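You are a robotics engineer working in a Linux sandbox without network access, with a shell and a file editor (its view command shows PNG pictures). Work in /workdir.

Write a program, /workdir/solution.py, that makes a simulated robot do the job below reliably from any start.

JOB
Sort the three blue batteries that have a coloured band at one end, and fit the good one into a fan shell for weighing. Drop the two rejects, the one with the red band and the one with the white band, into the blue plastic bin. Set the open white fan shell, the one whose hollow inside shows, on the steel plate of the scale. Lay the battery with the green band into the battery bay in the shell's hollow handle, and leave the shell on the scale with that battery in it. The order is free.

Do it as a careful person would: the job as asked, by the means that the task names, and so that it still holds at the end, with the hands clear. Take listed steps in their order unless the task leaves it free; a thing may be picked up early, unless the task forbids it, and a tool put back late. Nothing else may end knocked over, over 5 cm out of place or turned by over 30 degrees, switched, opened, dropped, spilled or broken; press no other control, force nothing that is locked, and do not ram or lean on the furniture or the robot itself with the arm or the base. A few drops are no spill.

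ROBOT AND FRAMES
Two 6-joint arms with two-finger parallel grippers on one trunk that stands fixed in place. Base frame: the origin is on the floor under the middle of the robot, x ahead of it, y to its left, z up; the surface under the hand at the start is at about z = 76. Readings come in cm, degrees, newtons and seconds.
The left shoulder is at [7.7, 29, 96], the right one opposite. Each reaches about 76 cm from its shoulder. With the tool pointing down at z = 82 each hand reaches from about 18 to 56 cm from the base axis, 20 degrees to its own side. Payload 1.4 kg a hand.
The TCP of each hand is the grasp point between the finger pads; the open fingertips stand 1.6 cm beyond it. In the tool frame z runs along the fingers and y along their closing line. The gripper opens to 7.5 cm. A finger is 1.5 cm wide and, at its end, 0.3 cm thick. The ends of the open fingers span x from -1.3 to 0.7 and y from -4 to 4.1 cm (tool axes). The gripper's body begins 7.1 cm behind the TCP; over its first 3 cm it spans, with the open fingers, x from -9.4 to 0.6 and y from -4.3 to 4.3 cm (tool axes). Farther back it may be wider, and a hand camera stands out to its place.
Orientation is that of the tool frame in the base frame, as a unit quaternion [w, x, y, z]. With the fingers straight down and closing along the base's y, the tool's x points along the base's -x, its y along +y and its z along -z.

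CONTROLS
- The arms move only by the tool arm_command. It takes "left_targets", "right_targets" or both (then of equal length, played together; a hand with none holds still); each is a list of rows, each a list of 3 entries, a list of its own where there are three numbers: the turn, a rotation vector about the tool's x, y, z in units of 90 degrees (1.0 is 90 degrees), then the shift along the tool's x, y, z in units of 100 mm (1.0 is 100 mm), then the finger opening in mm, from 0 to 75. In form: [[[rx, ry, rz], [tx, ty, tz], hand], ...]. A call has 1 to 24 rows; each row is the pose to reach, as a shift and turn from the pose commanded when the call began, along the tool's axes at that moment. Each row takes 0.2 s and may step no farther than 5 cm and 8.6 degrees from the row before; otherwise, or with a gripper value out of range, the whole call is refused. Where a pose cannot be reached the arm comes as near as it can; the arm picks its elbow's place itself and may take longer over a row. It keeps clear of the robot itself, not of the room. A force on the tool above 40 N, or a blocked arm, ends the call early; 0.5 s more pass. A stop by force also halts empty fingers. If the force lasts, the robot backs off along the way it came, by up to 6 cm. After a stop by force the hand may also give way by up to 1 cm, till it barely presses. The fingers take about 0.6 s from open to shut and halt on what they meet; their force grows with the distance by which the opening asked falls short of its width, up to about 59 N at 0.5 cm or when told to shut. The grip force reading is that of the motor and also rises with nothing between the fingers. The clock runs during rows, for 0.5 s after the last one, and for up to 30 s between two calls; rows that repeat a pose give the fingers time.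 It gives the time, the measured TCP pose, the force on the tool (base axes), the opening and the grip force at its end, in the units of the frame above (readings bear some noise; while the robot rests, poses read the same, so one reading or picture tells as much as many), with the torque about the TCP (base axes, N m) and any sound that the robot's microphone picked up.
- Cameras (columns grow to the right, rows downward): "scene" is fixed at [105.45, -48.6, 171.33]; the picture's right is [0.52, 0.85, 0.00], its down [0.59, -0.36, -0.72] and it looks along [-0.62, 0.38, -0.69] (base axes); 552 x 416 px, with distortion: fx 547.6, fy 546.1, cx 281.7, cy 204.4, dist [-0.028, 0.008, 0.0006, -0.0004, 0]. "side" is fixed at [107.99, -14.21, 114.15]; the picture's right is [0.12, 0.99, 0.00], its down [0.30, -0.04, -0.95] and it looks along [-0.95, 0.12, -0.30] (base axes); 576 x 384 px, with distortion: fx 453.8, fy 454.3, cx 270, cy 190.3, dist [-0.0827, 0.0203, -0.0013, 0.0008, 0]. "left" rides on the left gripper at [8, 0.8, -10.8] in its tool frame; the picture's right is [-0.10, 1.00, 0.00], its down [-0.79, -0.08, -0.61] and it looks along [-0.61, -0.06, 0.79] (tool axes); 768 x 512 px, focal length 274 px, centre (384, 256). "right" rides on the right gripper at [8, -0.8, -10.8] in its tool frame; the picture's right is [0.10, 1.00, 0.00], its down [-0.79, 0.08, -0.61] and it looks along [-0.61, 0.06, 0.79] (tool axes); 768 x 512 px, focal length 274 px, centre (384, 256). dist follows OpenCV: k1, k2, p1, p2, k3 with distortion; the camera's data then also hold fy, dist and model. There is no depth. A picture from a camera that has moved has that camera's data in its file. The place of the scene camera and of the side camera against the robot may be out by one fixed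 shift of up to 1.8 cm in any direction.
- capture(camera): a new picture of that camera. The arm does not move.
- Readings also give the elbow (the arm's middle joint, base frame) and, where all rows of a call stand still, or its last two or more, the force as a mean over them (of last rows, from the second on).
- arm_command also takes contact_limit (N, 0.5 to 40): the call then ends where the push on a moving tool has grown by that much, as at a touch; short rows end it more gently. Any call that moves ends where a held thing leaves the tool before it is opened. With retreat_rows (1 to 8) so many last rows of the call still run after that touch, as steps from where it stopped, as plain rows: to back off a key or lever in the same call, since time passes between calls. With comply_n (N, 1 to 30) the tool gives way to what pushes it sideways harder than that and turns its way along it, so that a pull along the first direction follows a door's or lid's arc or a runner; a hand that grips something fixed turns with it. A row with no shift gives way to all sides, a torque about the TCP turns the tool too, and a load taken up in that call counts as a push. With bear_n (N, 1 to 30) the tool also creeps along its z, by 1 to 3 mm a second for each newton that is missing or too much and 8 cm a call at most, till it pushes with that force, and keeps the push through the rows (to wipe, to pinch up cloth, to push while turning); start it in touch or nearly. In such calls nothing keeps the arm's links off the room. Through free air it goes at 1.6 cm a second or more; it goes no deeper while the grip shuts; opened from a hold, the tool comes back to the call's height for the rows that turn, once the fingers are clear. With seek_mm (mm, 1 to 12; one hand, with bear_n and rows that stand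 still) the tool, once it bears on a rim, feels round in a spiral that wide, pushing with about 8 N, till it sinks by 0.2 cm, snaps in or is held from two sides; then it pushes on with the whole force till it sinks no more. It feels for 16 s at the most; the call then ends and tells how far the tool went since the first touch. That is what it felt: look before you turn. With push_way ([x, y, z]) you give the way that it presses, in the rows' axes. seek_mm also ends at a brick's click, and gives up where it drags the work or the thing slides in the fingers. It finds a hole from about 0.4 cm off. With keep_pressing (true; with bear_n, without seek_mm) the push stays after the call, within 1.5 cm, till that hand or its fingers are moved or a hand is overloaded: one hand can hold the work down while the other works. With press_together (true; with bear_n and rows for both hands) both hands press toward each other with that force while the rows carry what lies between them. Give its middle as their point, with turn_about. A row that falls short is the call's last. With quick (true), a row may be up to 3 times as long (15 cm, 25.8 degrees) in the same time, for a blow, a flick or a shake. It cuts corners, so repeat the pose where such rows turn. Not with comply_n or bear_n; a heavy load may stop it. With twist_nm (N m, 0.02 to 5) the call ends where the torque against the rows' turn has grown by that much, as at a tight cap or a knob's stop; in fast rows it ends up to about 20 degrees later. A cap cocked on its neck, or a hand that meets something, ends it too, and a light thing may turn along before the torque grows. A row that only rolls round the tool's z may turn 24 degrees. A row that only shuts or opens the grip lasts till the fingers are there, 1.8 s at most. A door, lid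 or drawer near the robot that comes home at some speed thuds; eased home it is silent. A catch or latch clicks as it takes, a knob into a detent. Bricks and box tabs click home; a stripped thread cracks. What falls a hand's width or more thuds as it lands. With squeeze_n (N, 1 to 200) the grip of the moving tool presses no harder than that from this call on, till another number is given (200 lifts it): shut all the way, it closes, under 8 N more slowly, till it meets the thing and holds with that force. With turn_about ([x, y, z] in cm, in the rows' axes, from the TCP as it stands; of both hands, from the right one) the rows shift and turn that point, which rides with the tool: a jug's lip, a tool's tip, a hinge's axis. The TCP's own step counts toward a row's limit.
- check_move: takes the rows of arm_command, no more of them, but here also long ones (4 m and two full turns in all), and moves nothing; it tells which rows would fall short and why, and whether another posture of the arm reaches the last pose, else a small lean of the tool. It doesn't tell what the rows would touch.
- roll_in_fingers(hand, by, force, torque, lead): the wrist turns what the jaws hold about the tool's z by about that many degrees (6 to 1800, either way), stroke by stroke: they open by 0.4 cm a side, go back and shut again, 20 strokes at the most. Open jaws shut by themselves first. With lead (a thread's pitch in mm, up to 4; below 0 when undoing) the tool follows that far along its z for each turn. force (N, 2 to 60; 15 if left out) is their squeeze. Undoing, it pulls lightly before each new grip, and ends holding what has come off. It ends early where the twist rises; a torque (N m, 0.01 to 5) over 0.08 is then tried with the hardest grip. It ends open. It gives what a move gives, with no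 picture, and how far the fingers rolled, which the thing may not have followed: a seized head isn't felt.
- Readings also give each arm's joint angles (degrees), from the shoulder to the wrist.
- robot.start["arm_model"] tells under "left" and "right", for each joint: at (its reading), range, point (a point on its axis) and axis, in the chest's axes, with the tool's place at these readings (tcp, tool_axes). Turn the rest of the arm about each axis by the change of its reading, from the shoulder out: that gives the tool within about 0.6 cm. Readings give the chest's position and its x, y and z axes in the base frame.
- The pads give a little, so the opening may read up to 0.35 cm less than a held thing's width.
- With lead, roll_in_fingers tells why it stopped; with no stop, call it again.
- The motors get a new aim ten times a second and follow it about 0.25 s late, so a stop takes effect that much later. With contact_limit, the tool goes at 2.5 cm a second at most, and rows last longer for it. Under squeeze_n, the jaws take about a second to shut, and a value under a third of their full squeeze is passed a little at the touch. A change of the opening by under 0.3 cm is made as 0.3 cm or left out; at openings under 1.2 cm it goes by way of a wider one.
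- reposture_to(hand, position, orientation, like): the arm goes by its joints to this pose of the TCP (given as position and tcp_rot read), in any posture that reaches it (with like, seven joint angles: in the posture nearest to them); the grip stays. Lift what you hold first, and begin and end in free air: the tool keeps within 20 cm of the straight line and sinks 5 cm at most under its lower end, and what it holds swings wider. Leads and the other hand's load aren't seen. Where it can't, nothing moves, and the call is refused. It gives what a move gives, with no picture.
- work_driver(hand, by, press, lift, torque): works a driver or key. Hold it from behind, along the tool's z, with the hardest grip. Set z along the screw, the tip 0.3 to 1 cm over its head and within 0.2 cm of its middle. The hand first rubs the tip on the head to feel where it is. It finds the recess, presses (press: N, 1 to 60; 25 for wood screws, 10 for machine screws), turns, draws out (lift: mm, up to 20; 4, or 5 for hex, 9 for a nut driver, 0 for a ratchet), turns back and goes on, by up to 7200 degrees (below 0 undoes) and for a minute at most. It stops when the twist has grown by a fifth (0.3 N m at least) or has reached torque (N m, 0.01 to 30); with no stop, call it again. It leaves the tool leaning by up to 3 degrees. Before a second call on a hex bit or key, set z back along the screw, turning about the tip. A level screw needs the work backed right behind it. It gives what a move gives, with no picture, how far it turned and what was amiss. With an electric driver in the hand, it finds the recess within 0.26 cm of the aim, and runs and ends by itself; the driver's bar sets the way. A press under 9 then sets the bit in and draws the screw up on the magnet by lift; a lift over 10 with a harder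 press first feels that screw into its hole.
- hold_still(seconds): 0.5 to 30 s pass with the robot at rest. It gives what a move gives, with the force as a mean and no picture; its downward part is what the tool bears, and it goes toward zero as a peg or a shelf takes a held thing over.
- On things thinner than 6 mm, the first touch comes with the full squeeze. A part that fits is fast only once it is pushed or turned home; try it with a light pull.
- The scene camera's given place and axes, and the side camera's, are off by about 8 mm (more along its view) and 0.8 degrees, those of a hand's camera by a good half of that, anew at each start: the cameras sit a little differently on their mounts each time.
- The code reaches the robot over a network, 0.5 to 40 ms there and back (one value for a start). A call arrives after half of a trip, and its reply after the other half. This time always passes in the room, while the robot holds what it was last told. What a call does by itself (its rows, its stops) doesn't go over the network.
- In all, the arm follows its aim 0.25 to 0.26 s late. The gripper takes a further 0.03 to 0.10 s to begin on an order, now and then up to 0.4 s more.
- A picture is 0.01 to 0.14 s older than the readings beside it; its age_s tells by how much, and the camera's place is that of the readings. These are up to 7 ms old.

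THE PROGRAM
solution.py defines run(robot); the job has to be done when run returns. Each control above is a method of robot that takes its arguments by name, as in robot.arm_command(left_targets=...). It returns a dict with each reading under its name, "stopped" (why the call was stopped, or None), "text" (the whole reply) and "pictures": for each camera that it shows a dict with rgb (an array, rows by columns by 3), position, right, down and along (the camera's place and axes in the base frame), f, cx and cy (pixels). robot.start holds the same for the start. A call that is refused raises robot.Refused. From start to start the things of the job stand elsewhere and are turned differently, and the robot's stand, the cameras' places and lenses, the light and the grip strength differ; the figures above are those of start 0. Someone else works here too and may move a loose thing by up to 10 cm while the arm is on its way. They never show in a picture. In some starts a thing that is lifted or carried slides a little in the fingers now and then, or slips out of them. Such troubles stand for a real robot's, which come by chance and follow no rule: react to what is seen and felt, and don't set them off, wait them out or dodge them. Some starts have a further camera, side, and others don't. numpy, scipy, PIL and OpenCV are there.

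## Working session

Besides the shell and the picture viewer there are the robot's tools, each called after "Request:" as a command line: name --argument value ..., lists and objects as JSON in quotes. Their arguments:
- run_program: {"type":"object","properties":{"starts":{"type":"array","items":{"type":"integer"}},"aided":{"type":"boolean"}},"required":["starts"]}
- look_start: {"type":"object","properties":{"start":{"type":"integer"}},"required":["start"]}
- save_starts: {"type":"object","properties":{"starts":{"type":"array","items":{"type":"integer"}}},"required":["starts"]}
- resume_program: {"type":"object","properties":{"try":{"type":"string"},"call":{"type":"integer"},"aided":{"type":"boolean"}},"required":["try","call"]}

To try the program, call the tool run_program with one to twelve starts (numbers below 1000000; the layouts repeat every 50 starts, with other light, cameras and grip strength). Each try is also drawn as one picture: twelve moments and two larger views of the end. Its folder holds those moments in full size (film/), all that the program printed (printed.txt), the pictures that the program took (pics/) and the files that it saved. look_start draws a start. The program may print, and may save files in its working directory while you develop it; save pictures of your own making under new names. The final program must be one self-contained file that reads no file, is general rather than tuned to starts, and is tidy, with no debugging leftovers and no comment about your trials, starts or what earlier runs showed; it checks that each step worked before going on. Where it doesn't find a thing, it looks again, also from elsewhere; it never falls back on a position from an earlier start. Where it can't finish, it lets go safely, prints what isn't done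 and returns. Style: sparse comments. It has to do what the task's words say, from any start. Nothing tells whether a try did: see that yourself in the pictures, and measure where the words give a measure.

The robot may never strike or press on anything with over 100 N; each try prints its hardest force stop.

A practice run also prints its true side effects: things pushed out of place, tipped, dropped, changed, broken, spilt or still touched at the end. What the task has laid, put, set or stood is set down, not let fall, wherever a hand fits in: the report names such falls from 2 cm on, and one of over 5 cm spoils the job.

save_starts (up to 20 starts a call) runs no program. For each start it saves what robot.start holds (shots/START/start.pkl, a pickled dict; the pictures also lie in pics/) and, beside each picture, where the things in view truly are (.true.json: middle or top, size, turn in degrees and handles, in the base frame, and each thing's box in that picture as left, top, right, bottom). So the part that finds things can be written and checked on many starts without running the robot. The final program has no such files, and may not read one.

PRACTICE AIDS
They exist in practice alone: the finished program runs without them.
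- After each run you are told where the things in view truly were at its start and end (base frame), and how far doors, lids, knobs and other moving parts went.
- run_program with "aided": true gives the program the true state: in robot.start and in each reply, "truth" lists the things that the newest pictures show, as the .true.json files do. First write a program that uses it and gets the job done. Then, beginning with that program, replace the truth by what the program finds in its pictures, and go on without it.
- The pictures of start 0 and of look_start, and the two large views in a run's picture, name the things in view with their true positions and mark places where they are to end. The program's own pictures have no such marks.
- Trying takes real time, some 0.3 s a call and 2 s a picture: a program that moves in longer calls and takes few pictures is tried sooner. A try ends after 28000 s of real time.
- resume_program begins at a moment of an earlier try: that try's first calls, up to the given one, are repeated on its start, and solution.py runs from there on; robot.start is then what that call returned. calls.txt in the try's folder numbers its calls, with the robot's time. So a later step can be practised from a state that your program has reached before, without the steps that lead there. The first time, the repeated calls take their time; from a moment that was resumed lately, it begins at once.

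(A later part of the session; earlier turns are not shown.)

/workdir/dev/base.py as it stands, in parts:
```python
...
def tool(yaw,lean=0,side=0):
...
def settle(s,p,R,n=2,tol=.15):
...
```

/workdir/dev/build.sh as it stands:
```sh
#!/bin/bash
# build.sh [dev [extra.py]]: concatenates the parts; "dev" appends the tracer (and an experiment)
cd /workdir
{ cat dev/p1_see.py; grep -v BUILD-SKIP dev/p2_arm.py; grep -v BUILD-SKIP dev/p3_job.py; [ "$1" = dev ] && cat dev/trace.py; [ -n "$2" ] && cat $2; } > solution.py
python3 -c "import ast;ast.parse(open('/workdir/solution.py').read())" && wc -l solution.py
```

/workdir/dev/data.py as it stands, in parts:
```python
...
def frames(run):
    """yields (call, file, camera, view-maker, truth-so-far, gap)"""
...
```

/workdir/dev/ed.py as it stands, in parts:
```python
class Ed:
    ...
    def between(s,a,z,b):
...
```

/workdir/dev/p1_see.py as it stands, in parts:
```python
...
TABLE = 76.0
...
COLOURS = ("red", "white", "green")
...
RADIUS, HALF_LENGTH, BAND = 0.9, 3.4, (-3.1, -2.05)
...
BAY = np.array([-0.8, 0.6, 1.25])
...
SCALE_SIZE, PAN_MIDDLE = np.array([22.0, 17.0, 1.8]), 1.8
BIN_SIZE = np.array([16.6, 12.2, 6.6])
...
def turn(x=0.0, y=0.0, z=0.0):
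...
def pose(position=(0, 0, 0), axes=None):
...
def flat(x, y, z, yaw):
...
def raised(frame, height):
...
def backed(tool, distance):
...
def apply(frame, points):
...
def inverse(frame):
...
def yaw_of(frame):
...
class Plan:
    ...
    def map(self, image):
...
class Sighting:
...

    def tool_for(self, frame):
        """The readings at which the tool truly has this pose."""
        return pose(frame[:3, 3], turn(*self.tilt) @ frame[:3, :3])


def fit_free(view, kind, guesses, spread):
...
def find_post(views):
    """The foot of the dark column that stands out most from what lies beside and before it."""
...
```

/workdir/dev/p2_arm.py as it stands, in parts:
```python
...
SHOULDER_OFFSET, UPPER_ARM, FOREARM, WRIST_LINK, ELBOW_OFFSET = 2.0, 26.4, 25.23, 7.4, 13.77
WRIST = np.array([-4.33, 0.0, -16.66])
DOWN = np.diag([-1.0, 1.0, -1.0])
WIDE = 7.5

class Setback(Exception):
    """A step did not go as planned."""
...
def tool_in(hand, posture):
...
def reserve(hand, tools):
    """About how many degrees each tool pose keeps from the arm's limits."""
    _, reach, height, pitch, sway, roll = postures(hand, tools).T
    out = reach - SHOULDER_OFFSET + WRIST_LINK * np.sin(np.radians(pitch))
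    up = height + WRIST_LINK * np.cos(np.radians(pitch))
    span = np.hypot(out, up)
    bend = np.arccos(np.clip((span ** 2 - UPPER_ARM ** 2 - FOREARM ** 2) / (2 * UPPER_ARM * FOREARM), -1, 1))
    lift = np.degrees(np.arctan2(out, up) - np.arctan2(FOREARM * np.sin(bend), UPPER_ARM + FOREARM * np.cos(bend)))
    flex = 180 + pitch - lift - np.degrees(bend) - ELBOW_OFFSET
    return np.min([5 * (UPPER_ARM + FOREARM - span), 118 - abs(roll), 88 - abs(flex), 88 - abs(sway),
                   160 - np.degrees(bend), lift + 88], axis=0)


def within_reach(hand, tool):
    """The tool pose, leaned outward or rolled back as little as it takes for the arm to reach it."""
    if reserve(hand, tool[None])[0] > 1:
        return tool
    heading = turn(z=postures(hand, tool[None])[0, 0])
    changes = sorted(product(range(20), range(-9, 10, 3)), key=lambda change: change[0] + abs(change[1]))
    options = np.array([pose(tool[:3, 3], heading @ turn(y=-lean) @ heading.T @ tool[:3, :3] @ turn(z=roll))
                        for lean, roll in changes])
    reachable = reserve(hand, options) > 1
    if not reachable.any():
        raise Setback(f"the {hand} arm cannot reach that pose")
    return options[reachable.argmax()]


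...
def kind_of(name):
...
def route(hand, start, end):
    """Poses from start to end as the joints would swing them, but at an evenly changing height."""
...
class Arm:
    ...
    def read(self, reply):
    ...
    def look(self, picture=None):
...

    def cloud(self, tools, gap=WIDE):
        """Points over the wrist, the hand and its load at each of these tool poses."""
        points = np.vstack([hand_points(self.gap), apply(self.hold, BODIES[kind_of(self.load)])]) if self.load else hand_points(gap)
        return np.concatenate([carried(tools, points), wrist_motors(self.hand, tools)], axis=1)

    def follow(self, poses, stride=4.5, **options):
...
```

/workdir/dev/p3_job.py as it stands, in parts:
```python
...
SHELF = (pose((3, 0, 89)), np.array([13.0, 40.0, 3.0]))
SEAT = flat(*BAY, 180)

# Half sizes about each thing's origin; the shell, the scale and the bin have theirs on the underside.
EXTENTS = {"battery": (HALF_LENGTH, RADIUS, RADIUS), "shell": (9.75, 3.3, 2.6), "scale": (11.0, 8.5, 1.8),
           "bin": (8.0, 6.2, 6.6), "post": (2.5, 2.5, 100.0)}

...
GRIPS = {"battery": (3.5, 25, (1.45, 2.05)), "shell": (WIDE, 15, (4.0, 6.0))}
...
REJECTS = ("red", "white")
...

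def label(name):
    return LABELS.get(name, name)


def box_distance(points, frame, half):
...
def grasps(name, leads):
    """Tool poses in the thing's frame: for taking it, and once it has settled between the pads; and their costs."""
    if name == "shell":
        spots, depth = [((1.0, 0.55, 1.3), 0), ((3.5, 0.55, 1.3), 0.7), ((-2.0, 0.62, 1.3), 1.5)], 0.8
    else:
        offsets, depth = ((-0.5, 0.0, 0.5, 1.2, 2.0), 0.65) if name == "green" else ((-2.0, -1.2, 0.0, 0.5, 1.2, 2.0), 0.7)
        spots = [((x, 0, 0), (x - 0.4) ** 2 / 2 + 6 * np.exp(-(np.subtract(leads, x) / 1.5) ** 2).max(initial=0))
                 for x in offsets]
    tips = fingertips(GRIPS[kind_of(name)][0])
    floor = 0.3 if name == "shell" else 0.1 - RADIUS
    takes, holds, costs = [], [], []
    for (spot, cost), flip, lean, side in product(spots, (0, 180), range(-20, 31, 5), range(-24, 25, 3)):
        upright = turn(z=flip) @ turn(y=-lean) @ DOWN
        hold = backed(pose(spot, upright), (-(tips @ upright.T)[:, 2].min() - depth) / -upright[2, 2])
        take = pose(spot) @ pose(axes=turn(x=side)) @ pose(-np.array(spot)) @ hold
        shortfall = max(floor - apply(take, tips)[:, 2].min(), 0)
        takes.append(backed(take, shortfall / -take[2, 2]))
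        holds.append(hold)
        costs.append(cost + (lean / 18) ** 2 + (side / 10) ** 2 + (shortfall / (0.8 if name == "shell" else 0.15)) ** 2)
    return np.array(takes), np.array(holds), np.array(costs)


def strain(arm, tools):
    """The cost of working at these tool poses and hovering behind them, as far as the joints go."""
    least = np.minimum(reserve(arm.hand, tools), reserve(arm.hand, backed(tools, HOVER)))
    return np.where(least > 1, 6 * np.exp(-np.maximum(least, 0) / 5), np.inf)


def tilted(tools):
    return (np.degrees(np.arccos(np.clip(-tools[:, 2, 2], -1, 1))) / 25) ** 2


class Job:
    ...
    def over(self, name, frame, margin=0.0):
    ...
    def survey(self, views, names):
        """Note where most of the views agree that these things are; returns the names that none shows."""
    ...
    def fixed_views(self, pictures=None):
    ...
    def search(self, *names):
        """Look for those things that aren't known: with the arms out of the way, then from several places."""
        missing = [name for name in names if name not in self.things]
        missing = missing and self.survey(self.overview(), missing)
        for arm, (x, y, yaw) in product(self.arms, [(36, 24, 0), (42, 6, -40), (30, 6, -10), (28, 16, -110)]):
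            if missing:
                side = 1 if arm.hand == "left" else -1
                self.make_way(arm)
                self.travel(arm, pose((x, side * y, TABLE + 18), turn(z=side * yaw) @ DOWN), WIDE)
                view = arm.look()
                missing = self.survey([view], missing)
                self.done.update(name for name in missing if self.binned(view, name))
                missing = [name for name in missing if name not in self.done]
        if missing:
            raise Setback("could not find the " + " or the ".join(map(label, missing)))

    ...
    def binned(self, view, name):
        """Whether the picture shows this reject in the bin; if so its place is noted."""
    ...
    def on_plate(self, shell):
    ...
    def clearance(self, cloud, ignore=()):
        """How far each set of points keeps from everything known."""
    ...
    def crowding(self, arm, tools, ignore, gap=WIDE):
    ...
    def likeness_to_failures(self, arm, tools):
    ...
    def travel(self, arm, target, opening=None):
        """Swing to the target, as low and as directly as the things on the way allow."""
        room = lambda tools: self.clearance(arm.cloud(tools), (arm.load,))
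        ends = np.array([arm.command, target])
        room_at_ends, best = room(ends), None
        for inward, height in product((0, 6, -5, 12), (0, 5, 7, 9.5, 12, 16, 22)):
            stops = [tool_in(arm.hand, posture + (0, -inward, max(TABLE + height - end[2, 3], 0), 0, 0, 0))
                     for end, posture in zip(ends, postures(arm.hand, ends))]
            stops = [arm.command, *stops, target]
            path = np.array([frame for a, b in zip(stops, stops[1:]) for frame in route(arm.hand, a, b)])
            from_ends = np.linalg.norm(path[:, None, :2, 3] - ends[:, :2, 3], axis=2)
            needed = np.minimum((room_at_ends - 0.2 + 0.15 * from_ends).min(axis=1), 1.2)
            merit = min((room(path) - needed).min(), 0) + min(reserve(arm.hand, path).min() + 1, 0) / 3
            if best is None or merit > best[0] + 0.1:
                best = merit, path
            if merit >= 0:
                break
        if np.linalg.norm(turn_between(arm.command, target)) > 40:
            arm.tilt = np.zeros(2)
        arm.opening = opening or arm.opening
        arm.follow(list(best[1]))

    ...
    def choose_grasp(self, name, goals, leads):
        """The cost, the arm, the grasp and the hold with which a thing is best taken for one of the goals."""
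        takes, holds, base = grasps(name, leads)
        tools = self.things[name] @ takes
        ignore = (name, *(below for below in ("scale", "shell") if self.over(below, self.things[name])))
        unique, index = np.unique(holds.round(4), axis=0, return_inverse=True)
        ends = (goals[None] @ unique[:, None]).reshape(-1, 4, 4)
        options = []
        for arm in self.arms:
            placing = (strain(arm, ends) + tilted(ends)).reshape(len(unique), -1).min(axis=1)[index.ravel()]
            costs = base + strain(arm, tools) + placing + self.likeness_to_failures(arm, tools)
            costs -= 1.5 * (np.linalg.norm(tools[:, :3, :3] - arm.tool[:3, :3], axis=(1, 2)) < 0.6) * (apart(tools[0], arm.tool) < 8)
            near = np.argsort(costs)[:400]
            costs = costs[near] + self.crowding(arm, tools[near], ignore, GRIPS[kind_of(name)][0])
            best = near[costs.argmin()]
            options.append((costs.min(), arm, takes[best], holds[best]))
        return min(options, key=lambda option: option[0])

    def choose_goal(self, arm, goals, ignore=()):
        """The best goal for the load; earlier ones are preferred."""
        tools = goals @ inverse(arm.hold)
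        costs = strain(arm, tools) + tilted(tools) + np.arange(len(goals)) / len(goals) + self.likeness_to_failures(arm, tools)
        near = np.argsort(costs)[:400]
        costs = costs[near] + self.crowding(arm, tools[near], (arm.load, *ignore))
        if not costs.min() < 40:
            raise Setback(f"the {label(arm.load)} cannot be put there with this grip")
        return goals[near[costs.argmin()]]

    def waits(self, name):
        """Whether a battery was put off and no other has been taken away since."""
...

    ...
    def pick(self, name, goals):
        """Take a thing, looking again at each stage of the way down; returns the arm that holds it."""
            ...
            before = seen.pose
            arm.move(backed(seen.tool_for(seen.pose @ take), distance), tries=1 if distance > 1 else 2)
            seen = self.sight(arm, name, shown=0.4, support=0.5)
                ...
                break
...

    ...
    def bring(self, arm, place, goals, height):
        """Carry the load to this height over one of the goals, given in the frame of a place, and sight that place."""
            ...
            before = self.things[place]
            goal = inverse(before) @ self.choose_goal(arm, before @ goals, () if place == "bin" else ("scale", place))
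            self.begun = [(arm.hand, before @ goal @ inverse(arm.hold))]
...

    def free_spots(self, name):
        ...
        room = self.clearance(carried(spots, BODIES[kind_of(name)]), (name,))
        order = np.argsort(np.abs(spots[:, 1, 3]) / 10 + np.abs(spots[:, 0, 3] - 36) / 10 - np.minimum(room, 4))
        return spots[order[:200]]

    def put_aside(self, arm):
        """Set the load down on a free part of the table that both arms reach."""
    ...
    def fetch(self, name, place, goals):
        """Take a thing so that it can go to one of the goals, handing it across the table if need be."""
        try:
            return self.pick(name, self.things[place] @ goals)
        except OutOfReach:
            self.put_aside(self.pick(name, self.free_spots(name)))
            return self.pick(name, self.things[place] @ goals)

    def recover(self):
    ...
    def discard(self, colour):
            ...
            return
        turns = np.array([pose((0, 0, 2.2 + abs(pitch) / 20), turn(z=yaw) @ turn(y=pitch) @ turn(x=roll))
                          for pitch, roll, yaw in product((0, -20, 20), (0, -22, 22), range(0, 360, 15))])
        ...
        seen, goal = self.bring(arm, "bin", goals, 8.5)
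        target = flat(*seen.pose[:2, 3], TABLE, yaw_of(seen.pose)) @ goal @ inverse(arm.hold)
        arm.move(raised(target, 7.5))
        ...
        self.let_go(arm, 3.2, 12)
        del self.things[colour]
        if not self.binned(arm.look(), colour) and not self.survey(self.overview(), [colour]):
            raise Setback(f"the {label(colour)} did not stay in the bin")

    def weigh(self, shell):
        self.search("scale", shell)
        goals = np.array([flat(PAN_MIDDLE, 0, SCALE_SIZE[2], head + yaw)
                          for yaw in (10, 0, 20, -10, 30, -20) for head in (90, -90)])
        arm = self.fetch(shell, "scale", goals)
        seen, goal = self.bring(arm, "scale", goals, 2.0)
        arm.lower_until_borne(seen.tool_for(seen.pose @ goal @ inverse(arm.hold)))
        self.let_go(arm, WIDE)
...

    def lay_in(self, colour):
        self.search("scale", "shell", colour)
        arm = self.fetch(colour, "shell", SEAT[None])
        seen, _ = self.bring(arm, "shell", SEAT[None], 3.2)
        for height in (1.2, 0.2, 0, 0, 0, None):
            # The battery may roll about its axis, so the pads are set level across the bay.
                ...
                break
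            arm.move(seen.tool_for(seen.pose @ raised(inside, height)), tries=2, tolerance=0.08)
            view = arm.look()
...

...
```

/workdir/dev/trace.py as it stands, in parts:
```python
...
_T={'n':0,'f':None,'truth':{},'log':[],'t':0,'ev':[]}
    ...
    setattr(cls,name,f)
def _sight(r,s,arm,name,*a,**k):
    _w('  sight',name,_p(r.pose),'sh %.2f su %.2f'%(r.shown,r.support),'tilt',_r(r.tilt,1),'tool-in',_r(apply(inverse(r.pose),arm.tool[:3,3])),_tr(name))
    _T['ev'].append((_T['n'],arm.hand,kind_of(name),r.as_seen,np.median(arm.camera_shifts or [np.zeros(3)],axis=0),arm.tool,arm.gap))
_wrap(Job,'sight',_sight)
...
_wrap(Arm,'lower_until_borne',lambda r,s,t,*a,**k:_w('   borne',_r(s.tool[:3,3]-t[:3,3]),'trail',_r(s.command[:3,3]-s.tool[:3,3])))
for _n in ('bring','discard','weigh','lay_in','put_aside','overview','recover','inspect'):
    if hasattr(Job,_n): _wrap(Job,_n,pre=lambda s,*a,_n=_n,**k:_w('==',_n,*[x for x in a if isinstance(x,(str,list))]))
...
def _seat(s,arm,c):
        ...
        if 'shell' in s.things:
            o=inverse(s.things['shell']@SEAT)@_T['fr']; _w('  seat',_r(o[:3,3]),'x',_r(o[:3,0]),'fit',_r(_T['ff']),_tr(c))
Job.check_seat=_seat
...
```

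View /tmp/m.png

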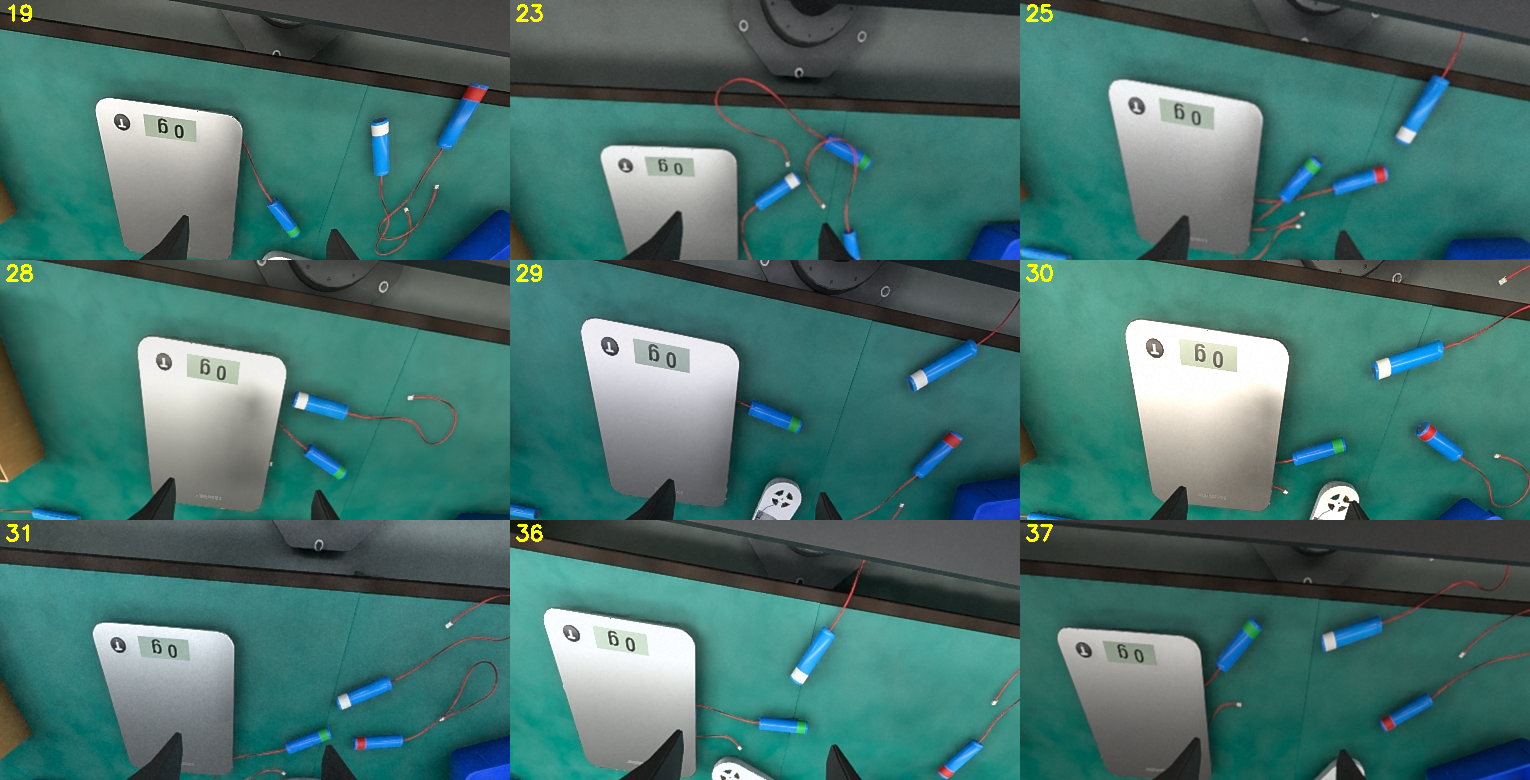

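```bash
cd /workdir/dev; cat ed.py; python3 - <<'E'
from ed import Ed
e=Ed('p2_arm.py')
e('''WRIST = np.array([-4.33, 0.0, -16.66])
''','''WRIST = np.array([-4.33, 0.0, -16.66])
STRETCH = 50.0  # With a straighter elbow the hand is slow to settle.
''')
e('5 * (UPPER_ARM + FOREARM - span)','8 * (STRETCH - span)')
e('product(range(20), range(-9, 10, 3))','product(range(25), range(-9, 10, 3))')
e('''    def cloud(self, tools, gap=WIDE):''','''    def aim(self, tools):
        """The readings at which the tool truly has these poses, going by the tilt last seen."""
        tools = np.array(tools)
        tools[..., :3, :3] = turn(*self.tilt) @ tools[..., :3, :3]
        return tools

    def cloud(self, tools, gap=WIDE):''')
e=Ed('p1_see.py')
e('''
    def tool_for(self, frame):
        """The readings at which the tool truly has this pose."""
        return pose(frame[:3, 3], turn(*self.tilt) @ frame[:3, :3])
''','')
e=Ed('p3_job.py')
e('''def label(name):''','''class Goals:
    """Poses in which a thing may be put, each with a cost."""

    def __init__(self, options):
        self.frames, self.costs = map(np.array, zip(*options))

    def at(self, place):
        return Goals(zip(place @ self.frames, self.costs))


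def label(name):''')
e('''        costs.append(cost + (lean / 18) ** 2 + (side / 10) ** 2 + (shortfall / (0.8 if name == "shell" else 0.15)) ** 2)
    return np.array(takes), np.array(holds), np.array(costs)
''','''        costs.append(cost + (lean / 18) ** 2 + (side / 10) ** 2 + (shortfall / (0.8 if name == "shell" else 0.15)) ** 2)
    return np.array(takes), np.array(holds), np.array(costs)


def bin_goals(shifts):
    """Poses for a reject in the bin, best where the rim does not bend its lead up into the gripper."""
    options = []
    for (x, y), yaw, pitch, roll in product(shifts, range(0, 360, 15), (0, 15, 28), (0, -22, 22)):
        frame = flat(0, 0, 0, yaw) @ pose((x, y, 1.9 + pitch / 25), turn(y=-pitch) @ turn(x=roll))
        lead = apply(frame, LEAD)
        at_rim = lead[(box_distance(lead, pose(), BIN_SIZE[:2] / 2) > 0).argmax()]
        options.append((frame, max(BIN_SIZE[2] + 1 - at_rim[2], 0) * 0.7 + abs(y) / 10))
    return Goals(options)
''')
e('''SEAT = flat(*BAY, 180)
''','''SEAT = flat(*BAY, 180)
LEAD = np.outer(np.arange(HALF_LENGTH, 16, 0.5), (1, 0, 0))
''')
e('''        missing = [name for name in names if name not in self.things]
        missing = missing''','''        missing = [name for name in names if name not in self.things]
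        missing = missing''')
e('''                self.done.update(name for name in missing if self.binned(view, name))
                missing = [name for name in missing if name not in self.done]
''','''                self.done.update(name for name in missing if self.binned(view, name))
                missing = [name for name in missing if name not in self.things]
''')
e.between('''        room = lambda tools: self.clearance(arm.cloud(tools), (arm.load,))''','''            stops = [tool_in(''','''        def room(tools):
            cloud = arm.cloud(tools)
            least = self.clearance(cloud, (arm.load,))
            if "bin" in self.things and self.done.intersection(REJECTS):
                least = np.minimum(least, box_distance(cloud, self.things["bin"], EXTENTS["leads"]).min(axis=1) / 3)
            return least

        ends = np.array([arm.command, target])
        room_at_ends, best = room(ends), None
        # A battery goes high enough for its lead to hang clear.
        heights = (11, 14, 18, 22) if arm.load in COLOURS else (0, 5, 7, 9.5, 12, 16, 22)
        for inward, height in product((0, 6, -5, 12), heights):
''')
e('''"bin": (8.0, 6.2, 6.6), "post"''','''"bin": (8.0, 6.2, 6.6), "leads": (10.0, 8.0, 13.0), "post"''')
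e('''        ends = (goals[None] @ unique[:, None]).reshape(-1, 4, 4)
        options = []
        for arm in self.arms:
            placing = (strain(arm, ends) + tilted(ends)).reshape(len(unique), -1).min(axis=1)[index.ravel()]
            costs = base + strain(arm, tools) + placing + self.likeness_to_failures(arm, tools)
''','''        ends = (goals.frames[None] @ unique[:, None]).reshape(-1, 4, 4)
        options = []
        for arm in self.arms:
            placing = ((strain(arm, ends) + tilted(ends)).reshape(len(unique), -1) + goals.costs).min(axis=1)[index.ravel()]
            costs = base + strain(arm, arm.aim(tools)) + placing + self.likeness_to_failures(arm, tools)
''')
e.between('''        """The best goal for the load; earlier''','''    def waits(''','''        tools = goals.frames @ inverse(arm.hold)
        costs = goals.costs + strain(arm, tools) + tilted(tools) + self.likeness_to_failures(arm, tools)
        near = np.argsort(costs)[:400]
        costs = costs[near] + self.crowding(arm, tools[near], (arm.load, *ignore))
        if not costs.min() < 40:
            raise Setback(f"the {label(arm.load)} cannot be put there with this grip")
        return goals.frames[near[costs.argmin()]]

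''')
e('seen.tool_for(seen.pose @ take)','arm.aim(seen.pose @ take)')
e('self.choose_goal(arm, before @ goals,','self.choose_goal(arm, goals.at(before),')
e('''        order = np.argsort(np.abs(spots[:, 1, 3]) / 10 + np.abs(spots[:, 0, 3] - 36) / 10 - np.minimum(room, 4))
        return spots[order[:200]]
''','''        costs = np.abs(spots[:, 1, 3]) / 10 + np.abs(spots[:, 0, 3] - 36) / 10 + np.maximum(4 - room, 0)
        best = np.argsort(costs)[:200]
        return Goals(zip(spots[best], costs[best]))
''')
e('''            return self.pick(name, self.things[place] @ goals)
        except OutOfReach:
            self.put_aside(self.pick(name, self.free_spots(name)))
            return self.pick(name, self.things[place] @ goals)
''','''            return self.pick(name, goals.at(self.things[place]))
        except OutOfReach:
            self.put_aside(self.pick(name, self.free_spots(name)))
            return self.pick(name, goals.at(self.things[place]))

    def draw_out(self, arm):
        """If the lead of the held battery may run under the scale, pull it out along the table."""
        held = arm.tool @ arm.hold
        from_scale = lambda points: box_distance(points, self.things["scale"], EXTENTS["scale"][:2])
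        if self.over("scale", held) or from_scale(apply(held, LEAD)).min() > 4:
            return
        ends = [(flat(*held[:3, 3], yaw_of(held) + swing) @ pose((-length, 0, 0)), (swing / 45) ** 2)
                for swing, length in product(range(-90, 91, 15), range(4, 25, 2))]
        goal = self.choose_goal(arm, Goals((end, cost + max(24 - from_scale(end[:3, 3]), 0) / 2) for end, cost in ends))
        arm.follow(route(arm.hand, arm.command, goal @ inverse(arm.hold)), stride=1.5)
''')
e.between('''        turns = np.array([pose((0, 0, 2.2''','''        target = flat(*seen.pose[:2, 3]''','''        arm = self.fetch(colour, "bin", bin_goals([(-2, 0)]))
        seen, goal = self.bring(arm, "bin", bin_goals(product((-2, 0), (0, -2, 2))), 8.5)
''')
e('''        del self.things[colour]
        if not self.binned''','''        del self.things[colour]
        arm.follow([pose((*arm.tool[:2, 3], TABLE + 19), turn(z=yaw_of(arm.tool) + 180) @ DOWN)])
        if not self.binned''')
e('''        goals = np.array([flat(PAN_MIDDLE, 0, SCALE_SIZE[2], head + yaw)
                          for yaw in (10, 0, 20, -10, 30, -20) for head in (90, -90)])
''','''        goals = Goals((flat(PAN_MIDDLE, 0, SCALE_SIZE[2], head + yaw), abs(yaw - 7) / 30)
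                      for head, yaw in product((90, -90), range(-20, 31, 10)))
''')
e('seen.tool_for(seen.pose @ goal @ inverse(arm.hold))','arm.aim(seen.pose @ goal @ inverse(arm.hold))')
e('''        arm = self.fetch(colour, "shell", SEAT[None])
        seen, _ = self.bring(arm, "shell", SEAT[None], 3.2)
''','''        if not self.on_plate(self.things["shell"]):
            self.done.discard("shell")
            raise Setback("the fan shell has left the middle of the plate")
        arm = self.fetch(colour, "shell", Goals([(SEAT, 0)]))
        self.draw_out(arm)
        seen, _ = self.bring(arm, "shell", Goals([(SEAT, 0)]), 3.2)
''')
e('seen.tool_for(seen.pose @ raised(inside, height))','arm.aim(seen.pose @ raised(inside, height))')
e('''        offsets, depth = ((-0.5''','''        offsets, depth = ((-0.5''')
e('''        takes.append(backed(take, shortfall''','''        cost += 2 * (name in REJECTS and flip == 180)  # In the bin a lead on the camera's side could catch on it.
        takes.append(backed(take, shortfall''')
e=Ed('trace.py')
e("for _n in ('bring',","for _n in ('bring','draw_out',")
e("""def _sight(r,s,arm,name,*a,**k):
""","""def _sight(r,s,arm,name,*a,**k):
    _T['last']=r
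""")
e("o=inverse(s.things['shell']@SEAT)@_T['fr']","o=inverse(_T['last'].as_seen@SEAT)@_T['fr']")
E
grep -n "tool_for" *.py; cat plan0.py
```

```text
class Ed:
    def __init__(s,f): s.f='/workdir/dev/'+f; s.s=open(s.f).read()
    def __call__(s,a,b=''):
        assert s.s.count(a)==1,(s.s.count(a),a[:80]); s.s=s.s.replace(a,b); open(s.f,'w').write(s.s)
    def between(s,a,z,b):
        assert s.s.count(a)==1,(s.s.count(a),a[:80]); i=s.s.index(a); j=s.s.index(z,i+len(a)); s.s=s.s[:i]+b+s.s[j:]; open(s.f,'w').write(s.s)
import sys,time,pickle,json; sys.path.insert(0,'dev')
from p3_job import *
class R: pass
for s in range(int(sys.argv[1]),int(sys.argv[2])):
    r=R(); r.start=pickle.load(open(f'shots/{s}/start.pkl','rb')); j=Job(r); t0=time.time()
    P=r.start['pictures']; views=j.fixed_views(P)+[a.look(P[a.hand]) for a in j.arms]
    j.things['post']=find_post(views); miss=j.survey(views,['scale','bin','shell',*COLOURS]); t1=time.time()
    th={t['name']:t for t in json.load(open(f'shots/{s}/pics/000_scene.true.json'))['things']}
    N={'red':'red-ringed battery','white':'white-ringed battery','green':'green-ringed battery','shell':'fan shell','bin':'parts bin','scale':'bench scale'}
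    err={n:(round(float(np.linalg.norm(j.things[n][:2,3]-th[N[n]]['centre'][:2])),1),int(abs(wrap(yaw_of(j.things[n])-th[N[n]]['yaw']) if n not in('bin','scale') else wrap(2*(yaw_of(j.things[n])-th[N[n]]['yaw']-90))/2))) for n in N if n not in miss}
    out=[]
    gb=np.array([pose((0,0,4.0),turn(z=y)@turn(y=p)) for p in(0,-15,15) for y in range(0,360,15)])
    gs=np.array([flat(PAN_MIDDLE,0,1.8,h+y) for y in(10,0,20,-10,30,-20) for h in(90,-90)])
    for n,g in(('red',j.things['bin']@gb),('white',j.things['bin']@gb),('shell',j.things['scale']@gs),('green',(j.things['scale']@gs[0]@flat(*BAY,180))[None])):
        c,a,t,h=j.choose_grasp(n,g,j.arms); out.append('%s %.1f l%d s%d'%(a.hand[0],c,np.degrees(np.arcsin(-t[2,0])).round(),np.degrees(np.arcsin(t[2,1])).round()))
    print(s,miss,{k:v for k,v in err.items() if v[0]>2.5 or v[1]>8},out,'%.1f %.1f'%(t1-t0,time.time()-t1))
```

```bash
cd /workdir; python3 - <<'E'
s=open('dev/plan0.py').read()
i=s.index('    gb=np.array'); j=s.index("    print(s,miss")
s=s[:i]+'''    gb=bin_goals([(-2,0)])
    gs=Goals((flat(PAN_MIDDLE,0,1.8,h+y),abs(y-7)/30) for y in range(-20,31,10) for h in(90,-90))
    for n,g in(('red',gb.at(j.things['bin'])),('white',gb.at(j.things['bin'])),('shell',gs.at(j.things['scale'])),('green',Goals([(j.things['scale']@flat(PAN_MIDDLE,0,1.8,100)@SEAT,0)]))):
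        c,a,t,h=j.choose_grasp(n,g,[]); o='%s %.1f l%d s%d'%(a.hand[0],c,np.degrees(np.arcsin(-t[2,0])).round(),np.degrees(np.arcsin(t[2,1])).round())
        if n in REJECTS:
            a.load,a.hold=n,inverse(h); G=inverse(j.things['bin'])@j.choose_goal(a,bin_goals(product((-2,0),(0,-2,2))).at(j.things['bin'])); a.load=None
            o+=' %s p%d y%d'%('C' if t[0,0]>0 else '-',np.degrees(np.arcsin(G[2,0])).round(),yaw_of(G).round())
        out.append(o)
'''+s[j:]
open('dev/plan0.py','w').write(s)
E
(python3 dev/plan0.py 0 20 > /tmp/a.txt & python3 dev/plan0.py 20 40 > /tmp/b.txt; wait); cat /tmp/a.txt /tmp/b.txt | tr -d "'"
```

```text
0 [] {} [l 4.3 l-5 s3 C p0 y105, l 1.3 l-5 s3 - p15 y-90, r 1.3 l15 s-3, r 0.1 l0 s0] 1.4 2.5
1 [] {} [l 3.7 l10 s3 - p0 y-90, l 3.2 l10 s3 C p0 y90, r 3.5 l0 s9, r 0.2 l5 s0] 1.3 2.5
2 [] {} [l 3.1 l10 s3 - p0 y90, l 2.9 l10 s0 C p0 y-90, r 3.8 l25 s-6, r 0.0 l0 s0] 1.4 2.5
3 [] {} [l 7.2 l-10 s-3 C p15 y-90, l 0.9 l-10 s0 - p28 y-60, r 4.0 l-10 s9, r 3.1 l20 s6] 1.2 2.4
4 [] {} [l 3.0 l5 s0 C p0 y90, l 1.0 l-5 s0 - p15 y-90, r 3.5 l-10 s6, r 1.3 l-10 s3] 1.2 2.4
5 [] {} [l 1.8 l0 s3 - p15 y90, l 2.9 l10 s0 C p0 y-90, r 1.1 l-5 s3, r 0.2 l0 s0] 1.2 2.4
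6 [] {} [l 1.4 l0 s0 - p28 y-135, l 1.5 l0 s0 - p15 y-105, r 2.3 l0 s12, r 0.1 l0 s0] 1.4 2.5
7 [] {} [l 1.0 l-5 s0 - p15 y-90, r 12.9 l-10 s6 C p0 y60, r 1.0 l10 s3, r 0.2 l5 s0] 1.3 2.5
8 [] {} [l 0.8 l-10 s0 - p28 y-75, l 223.3 l-5 s6 C p15 y180, r 3.7 l20 s-9, r 0.3 l5 s0] 1.4 2.4
9 [] {} [l 1.9 l5 s0 - p15 y120, l 2.9 l10 s0 C p0 y-90, r 9.7 l-14 s15, r 1.9 l15 s-6] 1.2 2.4
10 [] {} [l 0.9 l-5 s0 - p15 y-90, l 6.4 l-10 s6 C p28 y90, r 0.9 l10 s-3, r -1.5 l0 s0] 1.4 2.5
11 [] {} [l 1.9 l0 s0 - p28 y-135, l 0.8 l-10 s0 - p28 y-60, r 3.5 l20 s-9, r 0.2 l5 s0] 1.5 2.5
12 [] {} [l 1.2 l-5 s-3 - p28 y-60, l 2.9 l10 s0 C p15 y0, r 6.4 l-5 s-18, r 0.3 l5 s3] 1.3 2.5
13 [] {red: (3.4, 2)} [l 1.2 l-5 s3 - p28 y135, l 1.2 l-10 s3 - p28 y120, r 3.1 l20 s-6, r 0.2 l0 s-3] 1.3 2.4
14 [] {} [l 3.7 l5 s-3 - p0 y-75, l 1.1 l-10 s-3 - p28 y-120, r 4.7 l20 s-9, r 0.1 l0 s0] 1.4 2.5
15 [] {} [l 2.7 l5 s3 - p15 y-105, l 7.8 l-15 s-6 C p0 y180, r 2.4 l15 s-9, r 0.3 l5 s3] 1.5 2.6
16 [] {} [l 2.1 l5 s3 - p15 y-90, l 7.1 l-10 s-6 C p0 y90, r 0.9 l10 s3, r 1.1 l-10 s-3] 1.5 2.6
17 [] {} [l 3.5 l0 s-6 - p15 y90, l 1.0 l-5 s0 - p15 y90, r 11.4 l28 s-18, r 0.2 l0 s0] 1.3 2.4
18 [] {} [l 2.9 l10 s0 C p0 y90, l 0.9 l-10 s0 - p28 y-105, r 3.6 l20 s9, r 0.2 l0 s0] 1.4 2.5
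19 [] {} [l 1.4 l-15 s0 - p28 y-90, l 0.9 l-10 s0 - p28 y-120, r 3.4 l20 s-6, r 0.5 l5 s0] 1.4 2.5
20 [] {} [l 2.5 l0 s-3 - p15 y-90, l 1.5 l0 s-3 - p15 y-90, r 5.9 l24 s12, r 0.7 l10 s3] 1.4 2.5
21 [] {} [l 2.3 l5 s-3 - p15 y60, l 0.9 l-10 s0 - p28 y-60, l 6.9 l30 s0, r 0.6 l5 s-3] 1.4 2.6
22 [] {} [l 3.8 l20 s0 C p0 y60, l 1.0 l-5 s0 - p28 y-120, r 1.9 l15 s-6, r 0.0 l0 s0] 1.4 2.6
23 [] {} [l 1.8 l-15 s0 - p28 y-105, l 4.4 l15 s-3 - p0 y-90, r 3.0 l20 s-6, r 0.0 l0 s0] 1.4 2.4
24 [] {} [l 1.4 l0 s0 - p15 y-90, l 2.9 l10 s0 C p0 y90, r 2.2 l0 s12, r 0.8 l0 s0] 1.4 2.5
25 [] {} [l 1.5 l-5 s0 - p15 y-90, l 8.8 l-20 s-3 C p0 y-90, r 3.3 l20 s-6, r 0.3 l0 s0] 1.5 2.5
26 [] {} [l 4.3 l20 s0 C p15 y90, l 3.0 l10 s0 C p0 y90, r 4.7 l-15 s12, r 0.1 l0 s0] 1.3 2.5
27 [] {} [l 0.9 l-10 s0 - p15 y90, l 2.9 l10 s0 C p15 y-90, r 0.7 l10 s-3, r 0.2 l0 s0] 1.5 2.5
28 [] {} [l 2.4 l5 s-3 - p15 y-60, l 3.0 l10 s0 C p0 y105, r 1.1 l-5 s0, r 0.1 l0 s0] 1.3 2.4
29 [] {} [l -0.2 l-5 s3 - p15 y-90, l 4.9 l-5 s-6 C p28 y180, r 0.6 l5 s3, r 0.0 l0 s0] 1.4 2.4
30 [] {} [l 2.0 l0 s-3 - p15 y-90, l 3.0 l5 s0 C p0 y90, r 1.3 l15 s3, r 0.1 l0 s0] 1.5 2.6
31 [] {} [l 3.2 l5 s0 C p0 y-90, l 2.9 l10 s0 C p0 y-90, r 5.4 l20 s-9, r 0.2 l0 s0] 1.5 2.5
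32 [] {} [l 1.3 l-5 s0 - p28 y-60, l 3.1 l5 s0 C p0 y0, r 3.3 l-5 s-12, r 0.7 l5 s-3] 1.4 2.4
33 [] {} [l 3.7 l10 s3 - p0 y90, l 3.5 l0 s-3 C p0 y-90, r 6.2 l24 s-12, r 0.0 l0 s0] 1.3 2.5
34 [] {} [l 1.0 l-5 s0 - p28 y-120, l 2.9 l10 s0 C p15 y0, r 1.5 l0 s9, r 1.1 l0 s0] 1.3 2.5
35 [] {} [l 6.2 l0 s-6 - p15 y-90, l 0.9 l-10 s0 - p28 y-105, r 2.0 l15 s6, r 6.4 l0 s-6] 1.4 2.5
36 [] {} [l 3.1 l10 s0 C p0 y90, r 4.7 l10 s3 - p28 y-30, r 0.4 l5 s-3, r 0.1 l0 s0] 1.4 2.5
37 [] {} [l 2.9 l10 s0 C p15 y0, l 3.7 l0 s-3 C p0 y0, r 0.9 l-5 s-3, r 1.6 l-5 s-3] 1.2 2.5
38 [] {} [l 0.9 l-10 s0 - p28 y-105, l 2.9 l10 s0 C p0 y90, r 1.2 l10 s-6, r -1.4 l0 s0] 1.4 2.5
39 [] {} [l 1.1 l-10 s-3 - p28 y-75, l 0.9 l-10 s0 - p28 y-75, l inf l-18 s-24, r 0.2 l5 s0] 1.2 2.5
```

```bash
cd /workdir; cat > /tmp/d4.py <<'E'
import sys,pickle,json; sys.path.insert(0,'dev')
from p3_job import *
class R: pass
for s,n in ((39,'shell'),(17,'shell'),(9,'shell'),(8,'white'),(7,'white'),(25,'white')):
    r=R(); r.start=pickle.load(open(f'shots/{s}/start.pkl','rb')); j=Job(r)
    P=r.start['pictures']; views=j.fixed_views(P)+[a.look(P[a.hand]) for a in j.arms]
    j.things['post']=find_post(views); miss=j.survey(views,['scale','bin','shell',*COLOURS])
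    th={t['name']:t for t in json.load(open(f'shots/{s}/pics/000_scene.true.json'))['things']}
    print(s,n,j.things[n][:3,3].round(1),round(yaw_of(j.things[n])),th[{'shell':'fan shell','white':'white-ringed battery'}[n]]['centre'],'post',j.things['post'][:2,3])
    takes,holds,base=grasps(n,[]); tools=j.things[n]@takes
    for a in j.arms:
        st=strain(a,tools); cr=j.crowding(a,tools,(n,),GRIPS[kind_of(n)][0]); c=base+st+cr; b=c.argmin(); t=takes[b]
        print('   ',a.hand,'best %.1f base %.1f strain %.1f crowd %.1f'%(c[b],base[b],st[b],cr[b]),'rank',(base+st<base[b]+st[b]).sum(),t[:3,3].round(1),np.degrees(np.arcsin([-t[2,0],t[2,1]])).round(),t[0,0].round(),'maxres',reserve(a.hand,tools).max().round(1))
E
python3 /tmp/d4.py
```

```text
39 shell [61.8 -1.1 75.6] -56 [60.9, -0.8, 77.3] post [68. 34.]
    left best 10.0 base 9.1 strain 0.9 crowd 0.0 rank 0 [-3.1  0.   3.1] [28. 18.] -1.0 maxres 20.8
    right best inf base 9.9 strain inf crowd 0.0 rank 0 [1.9 1.5 3.4] [-18. -24.] -1.0 maxres -2.9
17 shell [62.4  0.4 76.3] -101 [63.6, 1.0, 77.3] post [65. 35.]
    left best 16.1 base 12.9 strain 3.1 crowd 0.0 rank 0 [-3.4 -0.3  3.5] [27. 24.] -1.0 maxres 3.3
    right best 9.6 base 8.3 strain 0.8 crowd 0.5 rank 0 [ 4.6 -0.   3.1] [ 28. -18.] 1.0 maxres 28.6
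9 shell [62.5 -0.7 76.2] 85 [63.8, -0.7, 77.3] post [64. 36.]
    left best 9.7 base 8.0 strain 1.7 crowd 0.0 rank 0 [4.1 1.3 3.3] [-14. -21.] -1.0 maxres 18.1
    right best 9.0 base 6.0 strain 2.8 crowd 0.3 rank 0 [-2.6  1.1  2.9] [-19.  15.] 1.0 maxres 28.8
8 white [20.2 17.7 76.9] -101 [21.7, 16.8, 76.9] post [54. 37.]
    left best 9.9 base 5.9 strain 0.1 crowd 4.0 rank 608 [0.1 0.2 1.1] [-20.   9.] 1.0 maxres 45.6
    right best 19.7 base 17.6 strain 0.5 crowd 1.5 rank 348 [-0.8  0.5  1.4] [14. 18.] 1.0 maxres 77.4
7 white [22.1  4.  77.1] -139 [22.2, 3.8, 76.9] post [56. 30.]
    left best 5.1 base 4.2 strain 0.0 crowd 0.9 rank 512 [-0.4  0.1  1.1] [-20.   6.] 1.0 maxres 54.7
    right best 9.2 base 7.9 strain 0.7 crowd 0.6 rank 408 [-2.2  0.2  1.1] [-10.   9.] 1.0 maxres 65.2
25 white [22.1  8.6 77.1] 165 [23.3, 8.8, 76.9] post [56. 39.]
    left best 5.3 base 4.6 strain 0.2 crowd 0.5 rank 225 [-1.5 -0.1  1. ] [-20.  -3.] 1.0 maxres 54.2
    right best 4.7 base 3.3 strain 1.3 crowd 0.1 rank 516 [-1.7 -0.1  1. ] [25.  3.] -1.0 maxres 56.8
```

```bash
cd /workdir/dev; python3 - <<'E'
from ed import Ed
e=Ed('p3_job.py')
e.between('''    def crowding(self''','''    def travel(''','''    def cheapest(self, arm, tools, costs, ignore, gap=WIDE):
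        """The cost and the index of the best tool pose, once nearby things and earlier failures count too."""
        costs = costs + sum(2 * np.exp(-np.linalg.norm(tools - tool, axis=(1, 2)) / 2)
                            for hand, tool in self.failed if hand == arm.hand)
        best = np.inf, 0
        for batch in np.array_split(np.argsort(costs), len(costs) // 200 + 1):
            if costs[batch[0]] >= min(best[0], HOPELESS):
                break
            room = np.minimum(*(self.clearance(arm.cloud(backed(tools[batch], back), gap), ignore) for back in (0, 5)))
            best = min(best, *zip(costs[batch] + 8 * np.exp(-room / 0.6), batch))
        return best

''')
e('''placing + self.likeness_to_failures(arm, tools)
''','''placing
''')
e('''            near = np.argsort(costs)[:400]
            costs = costs[near] + self.crowding(arm, tools[near], ignore, GRIPS[kind_of(name)][0])
            best = near[costs.argmin()]
            options.append((costs.min(), arm, takes[best], holds[best]))
''','''            cost, best = self.cheapest(arm, tools, costs, ignore, GRIPS[kind_of(name)][0])
            options.append((cost, arm, takes[best], holds[best]))
''')
e.between('''        costs = goals.costs + strain(arm, tools)''','''    def waits(''','''        cost, best = self.cheapest(arm, tools, goals.costs + strain(arm, tools) + tilted(tools), (arm.load, *ignore))
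        if cost > HOPELESS:
            raise Setback(f"the {label(arm.load)} cannot be put there with this grip")
        return goals.frames[best]

''')
e('if not cost < 40:','if cost > HOPELESS:')
e('''HOVER = 9.0
''','''HOVER = 9.0
HOPELESS = 30.0
''')
E
cd ..; for s in 7 8 25 39; do python3 dev/plan0.py $s $((s+1)); done | tr -d "'"; dev/build.sh dev
```

```text
7 [] {} [l 1.0 l-5 s0 - p15 y-90, l 8.4 l-20 s6 C p15 y180, r 1.0 l10 s3, r 0.2 l5 s0] 1.3 2.1
8 [] {} [l 0.8 l-10 s0 - p28 y-75, l 13.4 l-20 s9 C p28 y180, r 3.7 l20 s-9, r 0.3 l5 s0] 1.3 2.0
25 [] {} [l 1.5 l-5 s0 - p15 y-90, l 8.8 l-20 s-3 C p0 y-90, r 3.3 l20 s-6, r 0.3 l0 s0] 1.3 2.0
39 [] {} [l 1.1 l-10 s-3 - p28 y-75, l 0.9 l-10 s0 - p28 y-75, l inf l-18 s-24, r 0.2 l5 s0] 1.1 1.7
1278 solution.py
```

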